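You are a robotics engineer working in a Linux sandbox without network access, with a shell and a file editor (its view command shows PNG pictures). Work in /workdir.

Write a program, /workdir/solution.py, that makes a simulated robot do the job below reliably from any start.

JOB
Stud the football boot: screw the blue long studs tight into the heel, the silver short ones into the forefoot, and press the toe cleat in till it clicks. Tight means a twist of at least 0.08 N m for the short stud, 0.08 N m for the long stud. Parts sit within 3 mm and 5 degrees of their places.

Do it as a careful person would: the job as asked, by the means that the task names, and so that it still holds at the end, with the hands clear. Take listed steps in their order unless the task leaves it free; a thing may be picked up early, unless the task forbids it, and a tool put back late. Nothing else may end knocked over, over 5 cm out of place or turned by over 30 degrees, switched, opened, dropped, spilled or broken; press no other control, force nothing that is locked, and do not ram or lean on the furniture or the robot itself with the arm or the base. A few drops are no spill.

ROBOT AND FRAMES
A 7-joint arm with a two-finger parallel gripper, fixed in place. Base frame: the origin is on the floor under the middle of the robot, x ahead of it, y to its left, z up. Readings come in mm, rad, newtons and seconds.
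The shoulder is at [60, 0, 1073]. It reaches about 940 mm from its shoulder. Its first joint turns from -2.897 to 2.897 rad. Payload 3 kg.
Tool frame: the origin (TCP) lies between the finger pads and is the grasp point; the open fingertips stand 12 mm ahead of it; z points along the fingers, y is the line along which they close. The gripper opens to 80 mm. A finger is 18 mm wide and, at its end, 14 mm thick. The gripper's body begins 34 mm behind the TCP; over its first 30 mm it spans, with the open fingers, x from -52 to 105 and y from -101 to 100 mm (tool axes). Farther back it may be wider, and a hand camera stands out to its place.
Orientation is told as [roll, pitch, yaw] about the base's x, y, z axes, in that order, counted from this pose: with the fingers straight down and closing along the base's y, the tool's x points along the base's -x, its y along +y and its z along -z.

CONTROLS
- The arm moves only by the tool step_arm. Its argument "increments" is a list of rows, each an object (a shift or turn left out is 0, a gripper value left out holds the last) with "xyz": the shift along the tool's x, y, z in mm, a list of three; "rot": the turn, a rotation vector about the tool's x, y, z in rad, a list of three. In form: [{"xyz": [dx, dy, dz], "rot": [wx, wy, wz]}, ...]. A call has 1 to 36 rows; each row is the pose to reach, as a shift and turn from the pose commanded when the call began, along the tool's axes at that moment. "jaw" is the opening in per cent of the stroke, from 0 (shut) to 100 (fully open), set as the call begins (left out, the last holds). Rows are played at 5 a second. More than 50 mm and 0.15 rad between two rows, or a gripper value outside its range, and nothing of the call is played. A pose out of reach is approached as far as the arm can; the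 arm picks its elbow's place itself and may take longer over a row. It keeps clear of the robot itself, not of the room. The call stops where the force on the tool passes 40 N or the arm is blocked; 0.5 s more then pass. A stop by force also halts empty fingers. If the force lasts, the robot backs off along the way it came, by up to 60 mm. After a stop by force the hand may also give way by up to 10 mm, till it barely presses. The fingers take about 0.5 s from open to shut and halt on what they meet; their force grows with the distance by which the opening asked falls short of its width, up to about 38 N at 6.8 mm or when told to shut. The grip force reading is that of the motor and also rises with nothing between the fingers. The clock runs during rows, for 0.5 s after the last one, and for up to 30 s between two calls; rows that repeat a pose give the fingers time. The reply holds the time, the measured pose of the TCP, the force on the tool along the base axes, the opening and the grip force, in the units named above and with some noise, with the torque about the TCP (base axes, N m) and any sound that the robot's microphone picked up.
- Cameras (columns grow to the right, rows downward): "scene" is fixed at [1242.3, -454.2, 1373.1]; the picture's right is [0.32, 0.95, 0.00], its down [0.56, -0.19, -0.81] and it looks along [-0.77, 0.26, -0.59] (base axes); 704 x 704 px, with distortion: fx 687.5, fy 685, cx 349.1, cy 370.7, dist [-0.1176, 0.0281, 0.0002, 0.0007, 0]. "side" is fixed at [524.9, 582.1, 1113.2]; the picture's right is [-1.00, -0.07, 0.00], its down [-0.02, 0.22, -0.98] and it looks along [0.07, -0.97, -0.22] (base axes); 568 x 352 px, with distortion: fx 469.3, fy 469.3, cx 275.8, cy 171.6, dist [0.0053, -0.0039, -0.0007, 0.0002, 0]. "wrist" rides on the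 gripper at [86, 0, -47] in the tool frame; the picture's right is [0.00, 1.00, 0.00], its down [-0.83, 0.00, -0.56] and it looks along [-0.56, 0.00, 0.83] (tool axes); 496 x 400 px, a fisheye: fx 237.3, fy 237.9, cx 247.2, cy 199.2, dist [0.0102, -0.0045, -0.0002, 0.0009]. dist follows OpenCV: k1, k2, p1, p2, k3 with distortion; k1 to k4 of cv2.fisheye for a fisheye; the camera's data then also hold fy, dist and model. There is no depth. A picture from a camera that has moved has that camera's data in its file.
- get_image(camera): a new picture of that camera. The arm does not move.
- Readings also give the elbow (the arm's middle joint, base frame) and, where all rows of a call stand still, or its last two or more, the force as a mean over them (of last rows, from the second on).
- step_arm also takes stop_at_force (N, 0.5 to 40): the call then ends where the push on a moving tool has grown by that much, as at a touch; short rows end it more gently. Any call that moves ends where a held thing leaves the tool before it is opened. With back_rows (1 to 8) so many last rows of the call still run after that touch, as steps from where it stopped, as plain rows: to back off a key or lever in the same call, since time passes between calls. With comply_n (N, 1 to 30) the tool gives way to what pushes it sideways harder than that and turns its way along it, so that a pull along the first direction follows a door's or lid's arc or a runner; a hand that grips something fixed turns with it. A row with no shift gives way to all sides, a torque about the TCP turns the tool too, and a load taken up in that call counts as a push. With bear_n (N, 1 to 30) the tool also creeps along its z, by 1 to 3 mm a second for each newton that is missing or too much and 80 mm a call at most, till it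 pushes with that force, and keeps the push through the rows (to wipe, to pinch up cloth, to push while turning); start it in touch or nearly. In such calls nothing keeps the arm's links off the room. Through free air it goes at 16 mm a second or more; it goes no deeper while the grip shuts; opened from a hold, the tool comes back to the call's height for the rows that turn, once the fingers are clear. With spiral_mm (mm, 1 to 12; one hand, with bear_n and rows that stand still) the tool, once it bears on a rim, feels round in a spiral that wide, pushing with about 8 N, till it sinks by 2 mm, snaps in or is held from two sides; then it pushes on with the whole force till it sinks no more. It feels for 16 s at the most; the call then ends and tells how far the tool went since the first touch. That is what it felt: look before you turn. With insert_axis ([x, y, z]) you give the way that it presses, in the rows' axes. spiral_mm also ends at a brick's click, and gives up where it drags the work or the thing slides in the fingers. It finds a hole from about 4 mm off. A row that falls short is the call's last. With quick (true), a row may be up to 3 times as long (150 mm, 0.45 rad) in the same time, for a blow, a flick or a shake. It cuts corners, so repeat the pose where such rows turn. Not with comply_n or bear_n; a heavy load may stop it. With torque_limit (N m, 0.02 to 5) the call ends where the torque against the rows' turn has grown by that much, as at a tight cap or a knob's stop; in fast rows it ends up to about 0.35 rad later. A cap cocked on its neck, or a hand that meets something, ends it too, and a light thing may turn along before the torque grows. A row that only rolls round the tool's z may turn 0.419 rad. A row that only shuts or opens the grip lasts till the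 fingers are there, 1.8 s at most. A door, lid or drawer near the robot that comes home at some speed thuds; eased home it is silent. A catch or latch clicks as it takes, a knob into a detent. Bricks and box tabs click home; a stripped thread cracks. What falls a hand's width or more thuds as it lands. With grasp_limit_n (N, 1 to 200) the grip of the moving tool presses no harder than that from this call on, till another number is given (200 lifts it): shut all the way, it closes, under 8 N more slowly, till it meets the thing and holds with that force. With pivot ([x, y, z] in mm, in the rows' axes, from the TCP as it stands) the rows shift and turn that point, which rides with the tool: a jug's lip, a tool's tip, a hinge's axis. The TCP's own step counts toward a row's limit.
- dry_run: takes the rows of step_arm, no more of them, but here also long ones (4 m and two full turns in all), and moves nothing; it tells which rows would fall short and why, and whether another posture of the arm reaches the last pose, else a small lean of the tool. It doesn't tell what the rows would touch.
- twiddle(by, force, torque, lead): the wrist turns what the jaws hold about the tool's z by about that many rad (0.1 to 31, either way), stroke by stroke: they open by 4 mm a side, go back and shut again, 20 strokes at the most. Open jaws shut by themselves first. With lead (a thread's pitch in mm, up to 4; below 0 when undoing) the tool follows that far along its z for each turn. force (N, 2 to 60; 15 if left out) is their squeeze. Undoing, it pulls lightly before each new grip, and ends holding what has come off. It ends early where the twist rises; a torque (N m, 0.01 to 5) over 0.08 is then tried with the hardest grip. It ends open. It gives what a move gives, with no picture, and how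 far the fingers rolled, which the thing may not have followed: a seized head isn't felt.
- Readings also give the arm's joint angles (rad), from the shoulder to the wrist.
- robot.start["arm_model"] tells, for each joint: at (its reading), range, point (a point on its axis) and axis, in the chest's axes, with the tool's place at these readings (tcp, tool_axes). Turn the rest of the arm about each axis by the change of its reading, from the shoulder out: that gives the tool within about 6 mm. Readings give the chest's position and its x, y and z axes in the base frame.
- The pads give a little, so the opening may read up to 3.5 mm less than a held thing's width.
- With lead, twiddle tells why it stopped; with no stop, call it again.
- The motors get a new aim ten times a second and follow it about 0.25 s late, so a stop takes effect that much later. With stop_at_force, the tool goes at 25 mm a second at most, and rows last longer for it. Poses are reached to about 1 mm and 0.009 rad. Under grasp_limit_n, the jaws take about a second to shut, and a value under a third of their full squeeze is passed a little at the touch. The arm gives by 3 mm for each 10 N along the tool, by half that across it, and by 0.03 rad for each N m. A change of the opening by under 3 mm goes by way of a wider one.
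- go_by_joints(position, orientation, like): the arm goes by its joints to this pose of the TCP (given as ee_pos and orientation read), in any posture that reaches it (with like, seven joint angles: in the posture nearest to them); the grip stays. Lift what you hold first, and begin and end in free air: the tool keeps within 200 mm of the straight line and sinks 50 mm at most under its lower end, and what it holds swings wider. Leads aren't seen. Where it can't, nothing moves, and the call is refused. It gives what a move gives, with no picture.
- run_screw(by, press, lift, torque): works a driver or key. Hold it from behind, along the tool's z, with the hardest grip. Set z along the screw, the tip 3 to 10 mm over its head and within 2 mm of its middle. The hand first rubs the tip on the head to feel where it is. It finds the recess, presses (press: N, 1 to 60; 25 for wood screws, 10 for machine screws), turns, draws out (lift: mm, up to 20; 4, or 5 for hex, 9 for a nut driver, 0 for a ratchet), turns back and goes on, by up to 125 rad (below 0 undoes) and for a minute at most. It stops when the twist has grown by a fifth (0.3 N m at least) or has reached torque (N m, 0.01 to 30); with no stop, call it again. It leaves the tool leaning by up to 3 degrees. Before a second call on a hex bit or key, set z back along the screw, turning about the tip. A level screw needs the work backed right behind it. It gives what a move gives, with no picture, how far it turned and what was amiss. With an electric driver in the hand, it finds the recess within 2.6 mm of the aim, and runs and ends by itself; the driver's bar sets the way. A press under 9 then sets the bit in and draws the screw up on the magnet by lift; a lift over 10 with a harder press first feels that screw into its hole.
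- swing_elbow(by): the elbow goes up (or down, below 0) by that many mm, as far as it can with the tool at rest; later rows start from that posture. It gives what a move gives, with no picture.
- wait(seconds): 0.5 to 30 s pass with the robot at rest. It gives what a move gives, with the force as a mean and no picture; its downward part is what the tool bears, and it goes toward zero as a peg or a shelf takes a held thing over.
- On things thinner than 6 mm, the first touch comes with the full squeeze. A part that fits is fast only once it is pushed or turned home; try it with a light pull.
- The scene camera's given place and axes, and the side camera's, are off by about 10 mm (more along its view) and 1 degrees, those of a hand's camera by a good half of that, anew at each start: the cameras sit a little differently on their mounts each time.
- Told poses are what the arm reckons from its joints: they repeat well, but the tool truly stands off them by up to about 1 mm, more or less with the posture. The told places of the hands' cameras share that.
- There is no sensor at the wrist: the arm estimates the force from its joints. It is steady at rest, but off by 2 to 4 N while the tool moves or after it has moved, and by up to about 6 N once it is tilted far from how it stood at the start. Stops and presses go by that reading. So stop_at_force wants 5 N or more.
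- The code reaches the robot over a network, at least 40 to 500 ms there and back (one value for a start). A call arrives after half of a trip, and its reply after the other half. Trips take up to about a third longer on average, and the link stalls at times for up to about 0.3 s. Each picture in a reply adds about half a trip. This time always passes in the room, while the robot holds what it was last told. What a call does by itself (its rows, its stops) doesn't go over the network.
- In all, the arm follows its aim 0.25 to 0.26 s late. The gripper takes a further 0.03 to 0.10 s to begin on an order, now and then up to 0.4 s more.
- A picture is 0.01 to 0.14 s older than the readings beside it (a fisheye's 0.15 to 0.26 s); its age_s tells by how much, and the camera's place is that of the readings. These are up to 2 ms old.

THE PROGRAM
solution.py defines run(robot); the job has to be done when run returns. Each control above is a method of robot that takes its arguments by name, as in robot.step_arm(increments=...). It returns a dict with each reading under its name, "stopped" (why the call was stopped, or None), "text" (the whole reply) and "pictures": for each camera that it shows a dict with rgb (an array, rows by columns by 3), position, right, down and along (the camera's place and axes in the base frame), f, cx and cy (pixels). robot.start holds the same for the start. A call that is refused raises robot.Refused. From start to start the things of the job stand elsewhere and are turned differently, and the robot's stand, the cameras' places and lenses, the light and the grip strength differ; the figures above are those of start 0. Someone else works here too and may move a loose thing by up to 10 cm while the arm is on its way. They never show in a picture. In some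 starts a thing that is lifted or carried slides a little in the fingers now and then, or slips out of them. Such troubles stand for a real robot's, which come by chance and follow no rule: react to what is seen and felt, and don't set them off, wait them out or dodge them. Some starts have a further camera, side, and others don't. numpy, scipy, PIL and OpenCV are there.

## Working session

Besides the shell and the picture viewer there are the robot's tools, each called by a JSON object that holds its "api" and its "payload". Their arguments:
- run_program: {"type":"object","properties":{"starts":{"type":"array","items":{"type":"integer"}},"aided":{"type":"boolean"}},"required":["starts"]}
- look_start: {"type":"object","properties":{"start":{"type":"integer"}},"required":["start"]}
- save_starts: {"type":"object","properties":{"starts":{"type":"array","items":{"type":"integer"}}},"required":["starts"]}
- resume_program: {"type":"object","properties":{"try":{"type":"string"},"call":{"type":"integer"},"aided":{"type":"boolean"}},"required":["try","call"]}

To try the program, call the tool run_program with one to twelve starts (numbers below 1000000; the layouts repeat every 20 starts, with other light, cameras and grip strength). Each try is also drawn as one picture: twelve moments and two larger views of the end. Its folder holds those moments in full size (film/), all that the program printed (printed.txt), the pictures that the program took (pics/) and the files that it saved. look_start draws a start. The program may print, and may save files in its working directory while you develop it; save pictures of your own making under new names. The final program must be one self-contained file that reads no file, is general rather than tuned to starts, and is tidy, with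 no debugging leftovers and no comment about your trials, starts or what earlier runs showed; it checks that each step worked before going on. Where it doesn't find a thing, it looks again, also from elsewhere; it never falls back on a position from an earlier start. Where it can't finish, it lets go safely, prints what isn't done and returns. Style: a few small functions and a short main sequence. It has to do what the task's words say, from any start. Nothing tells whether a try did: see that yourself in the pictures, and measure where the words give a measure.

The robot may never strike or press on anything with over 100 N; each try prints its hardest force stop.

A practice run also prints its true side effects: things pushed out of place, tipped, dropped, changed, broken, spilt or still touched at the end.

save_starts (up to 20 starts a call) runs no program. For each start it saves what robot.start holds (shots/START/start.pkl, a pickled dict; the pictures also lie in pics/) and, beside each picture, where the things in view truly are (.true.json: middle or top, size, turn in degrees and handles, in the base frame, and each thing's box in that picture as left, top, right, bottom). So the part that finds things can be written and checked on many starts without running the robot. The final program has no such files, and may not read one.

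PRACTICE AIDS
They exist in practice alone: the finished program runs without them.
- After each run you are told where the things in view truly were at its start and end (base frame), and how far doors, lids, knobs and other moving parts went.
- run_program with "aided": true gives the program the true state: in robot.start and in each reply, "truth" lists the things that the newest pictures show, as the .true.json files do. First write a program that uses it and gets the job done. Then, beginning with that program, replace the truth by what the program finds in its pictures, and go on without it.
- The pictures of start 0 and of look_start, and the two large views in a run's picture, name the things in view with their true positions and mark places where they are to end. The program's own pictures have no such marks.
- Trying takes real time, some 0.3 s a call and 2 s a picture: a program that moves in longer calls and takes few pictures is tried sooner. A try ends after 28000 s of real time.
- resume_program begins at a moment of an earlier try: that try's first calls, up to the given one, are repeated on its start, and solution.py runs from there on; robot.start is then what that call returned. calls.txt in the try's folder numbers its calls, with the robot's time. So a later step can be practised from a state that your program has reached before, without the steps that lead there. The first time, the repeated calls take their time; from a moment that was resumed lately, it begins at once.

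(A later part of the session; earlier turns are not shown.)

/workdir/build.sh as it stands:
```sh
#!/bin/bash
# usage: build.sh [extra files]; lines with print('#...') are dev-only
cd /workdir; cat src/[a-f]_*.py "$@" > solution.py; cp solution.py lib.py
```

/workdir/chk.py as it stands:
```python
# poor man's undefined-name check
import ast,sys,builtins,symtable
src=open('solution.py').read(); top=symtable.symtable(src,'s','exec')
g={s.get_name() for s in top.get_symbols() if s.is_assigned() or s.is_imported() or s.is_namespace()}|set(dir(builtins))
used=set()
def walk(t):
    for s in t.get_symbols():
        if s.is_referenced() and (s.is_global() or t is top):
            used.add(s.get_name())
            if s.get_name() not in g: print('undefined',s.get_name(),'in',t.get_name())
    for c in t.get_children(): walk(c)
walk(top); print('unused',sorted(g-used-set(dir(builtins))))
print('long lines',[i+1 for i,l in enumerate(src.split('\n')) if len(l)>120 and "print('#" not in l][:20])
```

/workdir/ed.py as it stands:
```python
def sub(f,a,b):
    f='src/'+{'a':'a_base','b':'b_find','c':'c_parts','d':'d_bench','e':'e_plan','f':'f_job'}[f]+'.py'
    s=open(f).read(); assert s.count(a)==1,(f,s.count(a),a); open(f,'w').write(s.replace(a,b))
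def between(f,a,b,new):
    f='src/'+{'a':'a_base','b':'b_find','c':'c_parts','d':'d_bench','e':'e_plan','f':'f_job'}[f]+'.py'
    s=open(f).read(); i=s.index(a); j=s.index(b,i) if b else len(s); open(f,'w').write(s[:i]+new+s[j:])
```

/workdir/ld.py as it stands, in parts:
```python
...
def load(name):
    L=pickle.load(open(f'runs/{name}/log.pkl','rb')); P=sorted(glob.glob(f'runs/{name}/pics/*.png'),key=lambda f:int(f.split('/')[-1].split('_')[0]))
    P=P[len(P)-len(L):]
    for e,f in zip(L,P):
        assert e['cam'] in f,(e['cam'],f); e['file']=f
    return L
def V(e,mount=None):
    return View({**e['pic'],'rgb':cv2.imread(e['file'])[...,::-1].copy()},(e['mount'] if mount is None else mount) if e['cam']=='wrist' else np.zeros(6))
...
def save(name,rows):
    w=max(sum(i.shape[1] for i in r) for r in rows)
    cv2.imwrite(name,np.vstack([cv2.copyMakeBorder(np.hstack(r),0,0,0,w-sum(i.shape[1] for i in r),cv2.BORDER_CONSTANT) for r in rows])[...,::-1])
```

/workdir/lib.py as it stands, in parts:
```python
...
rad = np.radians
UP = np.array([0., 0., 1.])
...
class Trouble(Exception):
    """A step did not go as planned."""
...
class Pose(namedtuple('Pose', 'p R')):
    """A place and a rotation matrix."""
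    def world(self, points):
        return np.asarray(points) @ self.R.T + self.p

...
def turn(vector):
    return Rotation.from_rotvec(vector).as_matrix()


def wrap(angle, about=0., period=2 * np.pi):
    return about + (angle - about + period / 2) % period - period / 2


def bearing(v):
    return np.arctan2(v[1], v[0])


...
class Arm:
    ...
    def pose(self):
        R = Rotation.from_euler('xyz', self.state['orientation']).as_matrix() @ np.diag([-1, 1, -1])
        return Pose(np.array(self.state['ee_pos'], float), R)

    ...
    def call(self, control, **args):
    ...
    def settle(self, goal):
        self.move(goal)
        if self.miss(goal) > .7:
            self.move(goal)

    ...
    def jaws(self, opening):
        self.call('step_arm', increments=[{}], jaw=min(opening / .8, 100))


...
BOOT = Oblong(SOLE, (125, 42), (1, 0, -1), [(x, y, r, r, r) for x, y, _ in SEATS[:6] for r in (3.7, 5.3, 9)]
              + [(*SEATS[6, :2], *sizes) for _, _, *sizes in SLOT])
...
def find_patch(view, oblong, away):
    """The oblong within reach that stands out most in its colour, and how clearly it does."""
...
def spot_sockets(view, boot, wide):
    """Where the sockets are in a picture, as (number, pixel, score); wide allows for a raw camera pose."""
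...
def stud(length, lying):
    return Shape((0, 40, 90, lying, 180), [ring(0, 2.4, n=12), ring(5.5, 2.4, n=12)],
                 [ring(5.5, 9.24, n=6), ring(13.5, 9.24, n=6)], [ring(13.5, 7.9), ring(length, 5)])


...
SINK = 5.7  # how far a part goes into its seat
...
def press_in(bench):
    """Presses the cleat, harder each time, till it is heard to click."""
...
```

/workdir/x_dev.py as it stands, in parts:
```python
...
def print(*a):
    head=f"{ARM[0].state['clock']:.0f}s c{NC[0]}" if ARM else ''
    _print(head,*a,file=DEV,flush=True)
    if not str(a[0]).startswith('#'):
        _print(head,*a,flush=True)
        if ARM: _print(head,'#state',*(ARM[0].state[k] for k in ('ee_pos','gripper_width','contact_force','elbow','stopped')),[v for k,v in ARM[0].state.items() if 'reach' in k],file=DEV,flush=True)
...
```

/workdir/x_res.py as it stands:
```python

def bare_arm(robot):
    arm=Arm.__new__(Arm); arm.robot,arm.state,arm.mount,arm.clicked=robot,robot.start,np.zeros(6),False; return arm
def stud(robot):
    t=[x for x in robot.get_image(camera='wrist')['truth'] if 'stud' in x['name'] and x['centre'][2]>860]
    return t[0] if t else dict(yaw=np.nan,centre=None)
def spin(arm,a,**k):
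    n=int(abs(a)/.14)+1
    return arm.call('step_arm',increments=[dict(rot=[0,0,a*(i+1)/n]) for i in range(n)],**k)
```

```bash
cd /workdir
python3 - <<'E'
from ed import *
between('f',"def screw_in(","def press_in(",'''def is_tight(arm):
    """Twists a stud with the hardest grip, well over the twist asked for: a tight one forces the jaws apart."""
    arm.jaws(0)
    widths, twists = [arm.width], []
    for _ in range(4):
        widths.append(arm.call('step_arm', increments=[dict(rot=[0, 0, rad(a)]) for a in (5, 10, 15)])['gripper_width'])
        twists.append(round(float(np.dot(arm.state['wrist_torque'], arm.pose.R[:, 2])), 2))
    print('#tight', widths, twists, arm.state['gripper_force'])
    arm.jaws(27)
    return (widths - np.minimum.accumulate(widths)).max() > .8


def screw_in(bench, pose):
    """Feels the stud into its socket and turns it till it is tight."""
    arm, off = bench.arm, np.zeros(3)
    if bench.holding:
        reply = arm.call('step_arm', increments=[{}] * 3, bear_n=7, spiral_mm=4)
        off = arm.pose.p - pose.p
        print('#spiral', (off @ pose.R).round(1), reply['stopped'])
        if off[2] < -4.5 or arm.width < 9:
            raise Trouble('the stud did not find its socket')
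        bench.holding = None
    # The fingers are set back after each run of strokes: low on the hexagon, but off the socket's boss.
    low = pose.world([0, 0, SINK - .8]) + off.clip(-2, 2) / 2
    if np.linalg.norm(off) > 2.5:
        arm.jaws(27)
        arm.settle(Pose(low - 3 * pose.R[:, 2], pose.R))
    for runs in range(7):
        reply = arm.call('twiddle', by=13.5, lead=.1 if runs else .8, torque=.13)
        print('#twiddle', reply['fingers rolled'], reply.get('strokes'), ((arm.pose.p - pose.p) @ pose.R).round(1), arm.width, arm.state['joint angles'][6], reply['stopped'])
        if arm.width < 19:
            break
        arm.settle(Pose(low, arm.pose.R @ turn(-rad(60) * UP)))
        if (reply['stopped'] or runs > 1) and is_tight(arm):
            return
    raise Trouble('the stud did not screw tight')


''')
E
cat > x_exp.py <<'E'
def run(robot):
    arm=bare_arm(robot); p=arm.pose.p-.8*UP
    def flats():
        h=bearing(arm.pose.R[:,0]); spin(arm,wrap(h-rad(stud(robot)['yaw']+30),period=np.pi/3)); arm.settle(Pose(p,arm.pose.R))
    def undo():
        flats(); arm.jaws(0)
        T=[round(float(np.dot(spin(arm,-.02)['wrist_torque'],arm.pose.R[:,2])),2) for _ in range(7)]
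        print('undo',T,np.mean(T[1:]).round(2),stud(robot)['yaw'])
    arm.settle(Pose(p,arm.pose.R@turn(-rad(60)*UP))); print(is_tight(arm),stud(robot)['yaw'],arm.pose.p-p)
    undo(); spin(arm,-1.5); arm.jaws(27); print('loose',stud(robot)['yaw'])
    spin(arm,-.4); print(is_tight(arm),stud(robot)['yaw'])
    arm.call('step_arm',increments=[{}],grasp_limit_n=23)
    for k in range(2):
        spin(arm,-.6); arm.settle(Pose(p,arm.pose.R)); print('weak',is_tight(arm),stud(robot)['yaw'])
    arm.call('step_arm',increments=[{}],grasp_limit_n=200); undo()
E
./build.sh x_res.py x_exp.py; python3 chk.py; cat src/[a-f]_*.py > lib.py
```

```text
unused ['_', 'run']
long lines [842, 1171]
```

{"api": "resume_program", "payload": {"try": "030_start114", "call": 64, "aided": true}}

```text
start 114: the program ran to its end; ended at 331 s after 64 calls; force stops 0; side effects: boot stud is still touched; picture: runs/033_start114/film.png
truly, at the start (base frame, mm): football boot middle [602.0, 486.0, 792.0], turned -151.0 degrees; short stud middle [738.0, 218.0, 729.0], turned -90.0 degrees; short stud middle [899.0, 236.0, 728.0], turned 168.0 degrees; short stud middle [682.0, 252.0, 729.0], turned 29.0 degrees; short stud middle [673.0, 351.0, 729.0], turned 149.0 degrees; long stud middle [727.0, 379.0, 732.0], turned 167.0 degrees; long stud middle [765.0, 306.0, 742.0], turned -46.0 degrees; toe cleat middle [767.0, 185.0, 730.0], turned 123.0 degrees
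truly, at the end (base frame, mm): football boot middle [602.0, 486.0, 792.0], turned -151.0 degrees; short stud middle [738.0, 218.0, 729.0], turned -90.0 degrees; short stud middle [899.0, 236.0, 728.0], turned 168.0 degrees; short stud middle [682.0, 252.0, 729.0], turned 29.0 degrees; short stud middle [673.0, 351.0, 729.0], turned 149.0 degrees; long stud middle [727.0, 379.0, 732.0], turned 167.0 degrees; long stud middle [693.0, 506.0, 871.0], turned -102.0 degrees; toe cleat middle [767.0, 185.0, 730.0], turned 123.0 degrees; stud block middle [763.0, 276.0, 731.0], turned -45.0 degrees; cream polishing rag middle [887.0, 699.0, 726.0], its own corners [[813.0, 662.0, 723.0], [816.0, 663.0, 729.0], [912.0, 776.0, 729.0], [909.0, 776.0, 723.0]], 55% lying open; bamboo lacing stick middle [598.0, 774.0, 722.0], turned 110.0 degrees; black canvas shoe middle [840.0, 796.0, 764.0], turned -146.0 degrees; sponge middle [990.0, 354.0, 736.0]; brown dusting brush middle [1054.0, 509.0, 737.0], turned 43.0 degrees; shoe cleaner spray trigger middle [1019.0, 268.0, 900.0], turned to -0.0 degrees (shut 0.0, open 20.0); black canvas shoe middle [819.0, 904.0, 764.0], turned 39.0 degrees
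truly, parts that move: shoe cleaner spray trigger turns from 0 (shut) to 20 (open) degrees: -0 at the start, -0 to -0 on the way, -0 at the end
#tight [15.4, 17.1, 17.4, 16.2, 15.4] [-0.32, -0.0, 0.11, -0.46] 42.0
True -109.0 [ 0.1 -0.4 -0.7]
undo [0.24, 0.16, 0.08, 0.06, 0.06, 0.09, 0.16] 0.1 -102.0
loose -20.0
#tight [17.1, 17.1, 17.1, 17.1, 17.1] [0.01, 0.02, 0.04, 0.13] 42.1
False -80.0
#tight [15.7, 15.7, 15.7, 16.8, 17.7] [0.03, 0.03, -0.11, -0.06] 23.7
weak True -109.0
#tight [15.9, 16.5, 17.7, 17.4, 15.9] [-0.13, -0.08, -0.01, 0.15] 19.4
weak True -109.0
undo [0.17, 0.29, 0.29, 0.22, 0.18, 0.08, 0.2] 0.21 -102.0
```

```bash
cd /workdir && cat > z.py <<'E'
from ld import *
L=load('030_start102'); print([(e['call'],e['who'][:12]) for e in L[:22]])
S=[x for x in L if x['who'].startswith('search_patch') and x['cam']=='wrist'][:2]; C=[x for x in L if x['who'].startswith('calibrate')]
rows=[]
for k in (0,1):
    v=V(S[k],np.zeros(6)); boot,sc=find_patch(v,BOOT,None); cal=[V(x,np.zeros(6)) for x in C[8*k:8*k+8]]
    print(boot.p,np.degrees(bearing(boot.R[:,0])),sc)
    for b in (boot,Pose(boot.p,turn(np.pi*UP)@boot.R)):
        print([[round(float(s),2) for *_,s in spot_sockets(x,b,True)] for x in cal])
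    rows.append([v.rgb,cal[0].rgb,cal[2].rgb])
save('v/a.png',rows)
E
python3 z.py
```

```text
[(3, 'search_patch'), (6, 'search_patch'), (8, 'calibrate/__'), (10, 'calibrate/__'), (12, 'calibrate/__'), (14, 'calibrate/__'), (16, 'calibrate/__'), (18, 'calibrate/__'), (20, 'calibrate/__'), (22, 'calibrate/__'), (26, 'search_patch'), (30, 'search_patch'), (32, 'calibrate/__'), (34, 'calibrate/__'), (36, 'calibrate/__'), (38, 'calibrate/__'), (40, 'calibrate/__'), (42, 'calibrate/__'), (44, 'calibrate/__'), (46, 'calibrate/__'), (48, 'search_patch'), (52, 'search_patch')]
[ 425. -430.  865.] 138.0 2.1694453
[[0.68, 0.74], [0.48, 0.58, 0.57, 0.41], [0.95, 0.39, 0.9], [0.89, 0.8], [1.14, 0.37, 1.16], [1.21, 0.36, 1.21, 0.4], [0.38, 0.6], [1.27, 0.35, 0.54]]
[[0.74, 0.55, 0.55, 0.62, 0.68, 0.55], [0.68, 0.55, 0.77, 0.48, 0.58, 0.63], [0.9, 0.95, 1.02, 0.69, 0.9, 0.95], [0.8, 0.76, 1.02, 0.87, 0.71, 0.89], [1.16, 1.02, 1.15, 0.89, 1.14, 1.01], [1.1, 1.21, 1.01, 1.2, 0.91, 1.21], [0.64, 0.6, 1.1, 0.89], [0.9, 0.8, 1.17, 0.75, 1.27, 1.01]]
[ 430. -435.  865.] 138.0 2.1165254
[[0.53, 0.38, 0.39, 0.67], [0.36, 0.44, 0.65, 0.48, 0.4], [0.92, 0.42, 0.94, 0.37], [0.93, 1.04], [1.02, 1.15], [1.16, 1.26], [0.44, 0.38, 0.39, 0.6, 0.39], [1.31, 0.35, 0.96]]
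[[0.67, 0.62, 0.57, 0.62, 0.68, 0.55], [0.69, 0.55, 0.79, 0.49, 0.62, 0.6], [0.93, 0.94, 0.92, 0.63, 0.92, 0.84], [0.89, 0.82, 1.04, 0.93, 0.63, 0.88], [1.15, 0.97, 1.19, 0.91, 1.07, 1.02], [1.11, 1.26, 1.06, 1.2, 0.97, 1.16], [0.52, 0.6, 1.13, 0.91], [0.96, 0.81, 1.13, 0.67, 1.31, 0.98]]
```

```bash
cd /workdir && cat build.sh && wc -l src/*.py && cat src/a_base.py
```

```text
#!/bin/bash
# usage: build.sh [extra files]; lines with print('#...') are dev-only
cd /workdir; cat src/[a-f]_*.py "$@" > solution.py; cp solution.py lib.py
  289 src/a_base.py
  164 src/b_find.py
  144 src/c_parts.py
  185 src/d_bench.py
   87 src/e_plan.py
  289 src/f_job.py
 1158 total
"""Stud a football boot: long studs into the heel, short ones into the forefoot, then the toe cleat.

Lengths are in mm and angles in rad, in the robot's base frame unless a comment says otherwise.
"""
from collections import namedtuple
from contextlib import suppress
from functools import cached_property
from itertools import product

import cv2
import numpy as np
from scipy.optimize import least_squares
from scipy.spatial import ConvexHull
from scipy.spatial.transform import Rotation

rad = np.radians
UP = np.array([0., 0., 1.])
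SHOULDER = np.array([60., 0., 1073.])
REACH = 712.  # from the shoulder to the wrist
TABLE = 720.
BLOCK_TOP = TABLE + 16
SOLE = TABLE + 145
BLOCK_HALVES, BOOT_HALVES = np.array([85, 45]), np.array([135, 65])
# The four forefoot sockets follow the two of the heel; the toe slot is last. The boot's x points to its toe.
SEATS = np.array([[-89.4, 26.5, 0], [-89.4, -26.5, 0], [18.7, 32.6, 0], [18.7, -34.8, 0],
                  [72.7, 37.2, 0], [72.7, -32.5, 0], [109.2, 5.2, 0]])
# Half the sole's outline; its face lies below the sockets' mouths.
TREAD = np.array([[-134, 8, -7], [-122, 27, -7], [-100, 38, -7], [-10, 37, -7], [50, 51, -7], [100, 45, -7],
                  [122, 30, -7], [134, 12, -7]])
STEPS = ['long stud'] * 2 + ['short stud'] * 4 + ['toe cleat']
HOLES = np.array([[-60, -22, 0], [-20, -22, 0], [20, -22, 0], [60, -22, 0], [-60, 22, 0], [-20, 22, 0.]])
BLOCK_SLOT = np.array([45, 22, 0.])


class Trouble(Exception):
    """A step did not go as planned."""


class Lost(Exception):
    """There is no way to go on."""


# ---------------------------------------------------------------- geometry

class Pose(namedtuple('Pose', 'p R')):
    """A place and a rotation matrix."""

    def world(self, points):
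        return np.asarray(points) @ self.R.T + self.p

    def local(self, points):
        return (np.asarray(points) - self.p) @ self.R

    def inside(self, pose):
        return Pose(self.local(pose.p), self.R.T @ pose.R)

    def carrying(self, pose):
        return Pose(self.world(pose.p), self.R @ pose.R)

    def shifted(self, by):
        return Pose(self.p + by, self.R)


def unit(v):
    return v / np.linalg.norm(v)


def turn(vector):
    return Rotation.from_rotvec(vector).as_matrix()


def wrap(angle, about=0., period=2 * np.pi):
    return about + (angle - about + period / 2) % period - period / 2


def bearing(v):
    return np.arctan2(v[1], v[0])


def azimuth(p):
    return bearing(p[:2] - SHOULDER[:2])


def gap(a, b):
    """Horizontal distance."""
    return np.linalg.norm(a[..., :2] - b[..., :2], axis=-1)


def level(p, z):
    return np.array([p[0], p[1], z])


def beyond(pose, halves, points):
    """How far points are outside an oblong."""
    return (abs(pose.local(points))[..., :2] - halves).max(-1)


def grid(half_x, half_y, step):
    x, y = np.meshgrid(np.arange(-half_x, half_x + 1e-6, step), np.arange(-half_y, half_y + 1e-6, step))
    return np.dstack([x, y, 0 * x])


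def tool(heading, pitch=0., side=0.):
    """Fingers down, the camera towards heading; a positive pitch lifts the camera's side."""
    return Rotation.from_euler('ZYX', [heading, -pitch, side + np.pi]).as_matrix()


def tool_angles(R):
    return np.array([bearing(R[:, 0]), np.arcsin(R[2, 0]), np.arctan2(-R[2, 1], -R[2, 2])])


def posture(pose):
    """Wrist, its hinge's axis, elbow and whether the joints allow it, with the elbow at its highest."""
    z = pose.R[:, 2]
    flange = pose.p - 207 * z
    out = unit(np.cross(np.cross(z, flange - SHOULDER), z))
    for _ in range(8):
        wrist = flange - 88 * out
        span = np.linalg.norm(wrist - SHOULDER)
        along = (wrist - SHOULDER) / span
        lift = unit(UP - along[2] * along)
        bend = np.arccos(min((393 ** 2 + span ** 2 - 327 ** 2) / (2 * 393 * span), 1))
        forearm = along * np.cos(bend + .21) - lift * np.sin(bend + .21)
        ahead = unit(forearm - (forearm @ z) * z)
        out = unit(out + ahead * np.sign(ahead @ out))
    elbow = wrist - 393 * (along * np.cos(bend) - lift * np.sin(bend))
    hinge = np.arctan2(forearm @ out, forearm @ z)
    roll = wrap(azimuth(pose.p) + np.pi - bearing(pose.R[:, 0]), -.78)
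    return wrist, np.cross(out, z), elbow, 290 < span < REACH and hinge > -.45 and -3.5 < roll < 1.9


def within_reach(pose):
    """The pose, drawn in towards the robot as far as need be."""
    while (excess := np.linalg.norm(posture(pose)[0] - SHOULDER) - REACH) > 0:
        pose = pose.shifted(-(excess + 1) * unit(level(pose.p - SHOULDER, 0)))
    return pose


# ---------------------------------------------------------------- the arm

class View:
    """A picture and its camera; mount corrects the told camera pose (shift and turn in its own axes)."""

    def __init__(self, picture, mount=np.zeros(6)):
        self.picture, self.rgb = picture, picture['rgb']
        axes = Rotation.from_matrix(np.array([picture['right'], picture['down'], picture['along']]).T)
        self.told = Pose(np.array(picture['position'], float), axes.as_matrix())
        self.correct(mount)

    def correct(self, mount):
        self.camera = Pose(self.told.world(mount[:3]), self.told.R @ turn(mount[3:]))

    @cached_property
    def edges(self):
        return edge_field(self.rgb, .8, 2.5, .012)

    def project(self, points):
        pic, k, q = self.picture, self.picture['dist'], self.camera.local(points)
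        r = np.hypot(q[..., 0], q[..., 1]) + 1e-9
        if pic['model'] == 'fisheye':
            t = np.arctan2(r, q[..., 2])
            scale = t * np.polyval([*k[3::-1], 1], t * t) / r
        else:
            depth = np.maximum(q[..., 2], 1)
            scale = np.polyval([k[1], k[0], 1], np.minimum((r / depth) ** 2, 1.5)) / depth
        return q[..., :2] * scale[..., None] * [pic['f'], pic['fy']] + [pic['cx'], pic['cy']]

    def sees(self, points):
        """Which points are in the picture and not behind the hand."""
        u, v = np.moveaxis(self.project(points), -1, 0)
        height, width = self.rgb.shape[:2]
        inside = (u > 3) & (u < width - 4) & (v > 3) & (v < height - 4)
        if self.picture['model'] != 'fisheye':
            return inside
        u, v = u - self.picture['cx'], v - self.picture['cy']
        return inside & (np.hypot(u, v) < 250) & ((v < 50) | (abs(u) < 55) & (v < 135))

    def warp(self, points, image=None):
        return cv2.remap(self.rgb if image is None else image, self.project(points).astype(np.float32),
                         None, cv2.INTER_CUBIC, borderMode=cv2.BORDER_REPLICATE)


class Arm:
    def __init__(self, robot):
        self.robot, self.state, self.mount, self.clicked = robot, robot.start, np.zeros(6), False
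        self.first_view, self.first_pose = View(robot.start['pictures']['wrist']), self.pose

    @property
    def pose(self):
        R = Rotation.from_euler('xyz', self.state['orientation']).as_matrix() @ np.diag([-1, 1, -1])
        return Pose(np.array(self.state['ee_pos'], float), R)

    @property
    def width(self):
        return self.state['gripper_width']

    @property
    def roll(self):
        """How far the camera's side is turned from pointing away from the robot."""
        return np.pi - self.state['joint angles'][6]

    def call(self, control, **args):
        try:
            self.state = getattr(self.robot, control)(**args)
        except self.robot.Refused as refusal:
            raise Trouble(f'the robot refused a move ({refusal})') from refusal
        for sound in (self.state.get('heard') or '').split(', '):
            self.clicked = {'snap': True, 'pop': False}.get(sound, self.clicked)
        return self.state

    def look(self, camera='wrist'):
        picture = self.robot.get_image(camera=camera)['pictures'][camera]
        return View(picture, self.mount) if camera == 'wrist' else View(picture)

    def would_see(self, pose, points):
        """Whether the wrist camera would show all these points with the hand at that pose."""
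        return self.first_view.sees(self.first_pose.world(pose.local(points))).all()

    def path(self, *goals, step=30.):
        """Poses on arcs about the robot through the goals, turning the way that the last joint allows."""
        stops, poses, roll = [], [], self.roll
        for pose in (self.pose, *goals):
            heading, pitch, side = tool_angles(pose.R)
            way = azimuth(pose.p)
            near = not stops or abs(wrap(heading - way - roll)) < .3
            roll = wrap(heading - way, roll if near else rad(225))
            stops.append(np.array([gap(pose.p, SHOULDER), way, pose.p[2], roll, pitch, side]))
        for start, end in zip(stops, stops[1:]):
            change = end - start
            length = np.linalg.norm(change[:3] * [1, max(start[0], end[0]), 1])
            count = int(max(length / step, abs(change[[1, 3, 4, 5]]).sum() / .13)) + 1
            poses += [Pose(np.array([SHOULDER[0] + r * np.cos(a), r * np.sin(a), z]), tool(a + roll, pitch, side))
                      for r, a, z, roll, pitch, side in np.linspace(start, end, count + 1)[1:]]
        return poses

    def follow(self, poses, **args):
        """Plays the poses; tells whether the hand was stopped on the way."""
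        for first in range(0, len(poses), 22):
            now, leg = self.pose, poses[first:first + 22]
            rows = [dict(xyz=list(now.local(p)), rot=list(Rotation.from_matrix(now.R.T @ R).as_rotvec()))
                    for p, R in leg]
            if self.call('step_arm', increments=rows, **args)['stopped']:
                return True
            if self.miss(leg[-1]) > 12:
                raise Trouble('the arm did not get where it was sent')
        return False

    def miss(self, goal):
        turned = Rotation.from_matrix(goal.R.T @ self.pose.R).magnitude()
        return max(np.linalg.norm(goal.p - self.pose.p), 70 * turned)

    def glide(self, poses, **args):
        if self.follow(poses, **args):
            raise Trouble('the hand met something or lost what it held')

    def move(self, goal, **args):
        self.glide([within_reach(pose) for pose in self.path(goal)[:-1]] + [goal], **args)

    def settle(self, goal):
        self.move(goal)
        if self.miss(goal) > .7:
            self.move(goal)

    def rise(self, by):
        self.move(within_reach(self.pose.shifted(by * UP)))

    def straighten(self):
        """Goes, high over the table, to a posture from which the arm moves freely: elbow up and fingers down."""
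        self.rise(max(TABLE + 315 - self.pose.p[2], 0))
        way = float(np.clip(azimuth(self.pose.p), -1.6, 1.6))
        goal = Pose(SHOULDER + turn(way * UP) @ [580, 0, 0], tool(way + np.pi))
        with suppress(Trouble):
            self.call('go_by_joints', position=list(goal.p), orientation=[0, 0, way], like=[way, .2, 0, 1.9, 0, 1.2, 0])
        self.move(goal)
        self.call('swing_elbow', by=200)

    def clear(self):
        """Rises above everything on the table."""
        if self.pose.R[2, 2] > -.95 or self.state['elbow'][2] < posture(self.pose)[2][2] - 50:
            self.straighten()
        elif self.pose.p[2] < TABLE + 240:
            self.rise(TABLE + 250 - self.pose.p[2])

    def touch(self, goal, step=1.):
        """Goes towards the goal till the hand meets something; tells whether it did."""
        return self.follow(self.path(goal, step=step), stop_at_force=5)

    def jaws(self, opening):
        self.call('step_arm', increments=[{}], jaw=min(opening / .8, 100))
```

```bash
cd /workdir && cat src/b_find.py
```

```text
# ---------------------------------------------------------------- finding the boot and the block

SOCKET = [(0, 0, r, r, r) for r in (3.7, 5.3)]
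SLOT = [(0, 0, 3.8, 11.75, 2.8), (0, 0, 6, 14, 5)]
Oblong = namedtuple('Oblong', 'top halves colour outline')
BLOCK = Oblong(BLOCK_TOP, BLOCK_HALVES, (1, .3, -.6), [(0, 0, 85, 45, 0)] + [(x, y, *[3.25] * 3) for x, y, _ in HOLES])
BOOT = Oblong(SOLE, (125, 42), (1, 0, -1), [(x, y, r, r, r) for x, y, _ in SEATS[:6] for r in (3.7, 5.3, 9)]
              + [(*SEATS[6, :2], *sizes) for _, _, *sizes in SLOT])


def edge_field(image, blur, spread, noise):
    """Edge strength, evened out for contrast, times the cosine and sine of twice its normal's angle."""
    light = cv2.GaussianBlur(np.log(image.astype(np.float32) + 20), (0, 0), blur)
    gx, gy = cv2.Sobel(light, -1, 1, 0) / 8, cv2.Sobel(light, -1, 0, 1) / 8
    xx, yy, xy = (gx * gx).mean(2), (gy * gy).mean(2), (gx * gy).mean(2)
    return np.dstack([xx - yy, 2 * xy]) / (cv2.GaussianBlur(xx + yy, (0, 0), spread) + noise ** 2)[..., None]


def plane_edges(view, points, step):
    return edge_field(view.warp(points), .5 / step, 1.5 / step, .015 * step) * view.sees(points)[..., None]


def outline_fit(edges, outline, step, angle=0.):
    """How well rounded rectangles (x, y, half sizes, radius) fit the edges, at each point of a plane."""
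    size = np.ceil(max(np.hypot(x, y) + max(halves) for x, y, *halves in outline)) + 4
    points, kernel = (grid(size, size, step) @ turn(angle * UP))[..., :2], 0
    for x, y, half_x, half_y, radius in outline:
        q = abs(points - [x, y]) - [half_x - radius, half_y - radius]
        distance = np.linalg.norm(np.maximum(q, 0), axis=2) + np.minimum(q.max(2), 0) - radius
        kernel = kernel + np.exp(-(distance / step / .9) ** 2 + 2j * np.arctan2(*np.gradient(distance)))
    kernel /= abs(kernel).sum()
    return cv2.filter2D(edges[..., 0], -1, kernel.real) + cv2.filter2D(edges[..., 1], -1, kernel.imag)


def summit(score, points, near, radius):
    """The best scoring point within a radius, between the pixels, and its score."""
    allowed = np.where(gap(points, near) < radius, score, -9)[1:-1, 1:-1]
    i, j = np.add(np.unravel_index(allowed.argmax(), allowed.shape), 1)
    di, dj = (np.clip((a - c) / min(2 * (a + c) - 4 * b, -1e-6), -1, 1)
              for a, b, c in (score[i - 1:i + 2, j], score[i, j - 1:j + 2]))
    p = points[i, j]
    return p + di * (points[i + 1, j] - p) + dj * (points[i, j + 1] - p), score[i, j]


def find_patch(view, oblong, away):
    """The oblong within reach that stands out most in its colour, and how clearly it does."""
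    points = grid(550, 900, 5) + [350, 0, oblong.top]
    seen = view.sees(points)
    value = view.warp(points) @ np.float32(oblong.colour)
    value[~seen] = np.median(value[seen])
    seen &= (gap(points, SHOULDER) < 900) & (away is None or gap(points, away) > 190)
    found = []
    for angle in rad(np.arange(0, 180, 6)):
        outside = beyond(Pose(0, turn(angle * UP)), oblong.halves, grid(160, 160, 5))
        (inner, inner2), (outer, outer2) = ([cv2.filter2D(value ** n, -1, zone / zone.sum()) for n in (1, 2)]
                                            for zone in (outside < -4, abs(outside - 19) < 11))
        score = seen * (inner - outer) / (np.sqrt(abs(inner2 - inner ** 2 + outer2 - outer ** 2)) + 15)
        found.append((Pose(points.reshape(-1, 3)[score.argmax()], turn(angle * UP)), score.max()))
    return max(found, key=lambda f: f[1])


def over(point, roll, ahead, z):
    """A hand pose for looking at a point that lies ahead of the fingers on the camera's side."""
    R = tool(azimuth(point) + np.pi + rad(roll))
    return within_reach(Pose(level(point - ahead * R[:, 0], z), R))


def search_patch(arm, oblong, away=None):
    """Finds an oblong from above: where the scene camera shows it, else anywhere round the robot."""
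    arm.clear()
    guess, _ = find_patch(arm.look('scene'), oblong, away)
    for place in [guess.p] + [SHOULDER + turn(a * UP) @ [650, 0, 0] for a in (0, .8, 1.6, -.8, -1.6)]:
        arm.move(over(place, 0, -30, TABLE + 340), jaw=100)
        arm.call('swing_elbow', by=200)
        pose, score = find_patch(arm.look(), oblong, away)
        if score > 1.3:
            return pose
    raise Trouble('the boot or the stud block is not to be seen')


def spot_sockets(view, boot, wide):
    """Where the sockets are in a picture, as (number, pixel, score); wide allows for a raw camera pose."""
    plane = grid(160, 90, .5)
    score = outline_fit(plane_edges(view, boot.world(plane), .5), SOCKET, .5)
    guess = SEATS[:6]
    if wide:
        near, tries = cv2.dilate(score, np.ones((9, 9))), []
        for scale, angle in product(np.arange(.84, 1.19, .03), rad(np.arange(-9, 10, 3))):
            spots = scale * SEATS[:6] @ turn(angle * UP)
            total = sum(near[i - 56:i + 57, j - 56:j + 57] for j, i, _ in np.int32(2 * (spots + [160, 90, 0])))
            tries.append((total.max(), spots + grid(28, 28, .5).reshape(-1, 3)[total.argmax()]))
        guess = max(tries, key=lambda t: t[0])[1]
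    peaks = [summit(score, plane, spot, 3.5) for spot in guess]
    return [(k, view.project(boot.world(p)), s) for k, (p, s) in enumerate(peaks) if s > .35]


def adjust(views, boot):
    """Fits the wrist camera's mount, and the pose of the boot on its stand, to the sockets seen in several views."""
    def placed(x):
        R = turn(x[8:]) @ boot.R
        return Pose(level(x[6:8], SOLE + abs(R[2, :2]) @ [115, 55]), R)

    def misfit(x):
        errors = [x[8:10]]
        for view, spots in zip(views, seen):
            view.correct(x[:6])
            pixels = view.project(placed(x).world(SEATS))
            errors += [pixels[k] - pixel for k, pixel, _ in spots]
        return np.concatenate(errors)

    x = np.r_[np.zeros(6), boot.p[:2], 0, 0, 0]
    for wide in (True, False, False, False):
        seen = [spot_sockets(view, placed(x), wide) for view in views]
        x = least_squares(misfit, x, loss='soft_l1', f_scale=.5, x_scale='jac').x
        errors = misfit(x)
    print('#adjust', x.round(3).tolist(), placed(x).p[2].round(1), len(errors) // 2, np.median(abs(errors)).round(2))
    if len(errors) < 30 or np.median(abs(errors)) > .8:
        raise Trouble('the sockets are not to be made out')
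    return x[:6], placed(x)


def calibrate(arm):
    """Finds the boot and learns from its sockets how the wrist camera sits."""
    boot = search_patch(arm, BOOT)
    views = []
    for roll, ahead, z in ((-90, 40, 110), (-90, 0, 70), (0, 10, 130), (0, -20, 70),
                           (90, 40, 110), (90, 0, 70), (180, 60, 110), (180, 0, 70)):
        arm.move(over(boot.p, roll, ahead, SOLE + z))
        views.append(arm.look())
    boot = max(boot, Pose(boot.p, turn(np.pi * UP) @ boot.R),
               key=lambda b: sum(s for view in views[::2] for *_, s in spot_sockets(view, b, True)))
    arm.mount, boot = adjust(views, boot)
    return boot, views


def fit_oblong(views, oblong, guess, angles):
    """The pose of the block or the boot near a guess, trying turns in degrees, and how well its outline fits."""
    plane = grid(150, 85, 1)
    edges = np.mean([plane_edges(view, guess.world(plane), 1) for view in views], 0)
    point, score, angle = max(((*summit(outline_fit(edges, oblong.outline, 1, a), plane, np.zeros(2), 25), a)
                               for a in rad(angles)), key=lambda found: found[1])
    return Pose(guess.world(point), turn(angle * UP) @ guess.R), score


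def look_down(arm, point):
    """Pictures of a place from high enough to clear everything, from four sides."""
    views = []
    arm.clear()
    for roll in (-90, 0, 90, 180):
        arm.move(over(point, roll, -15, TABLE + 245))
        views.append(arm.look())
    return views


def find_oblong(arm, oblong, away=None):
    guess = search_patch(arm, oblong, away)
    views = look_down(arm, guess.p)
    pose, score = fit_oblong(views, oblong, guess, np.add.outer([0, 180], np.arange(-8, 9)).ravel())
    print('#oblong', pose.p.round(1), round(score, 2))
    return pose, views
```

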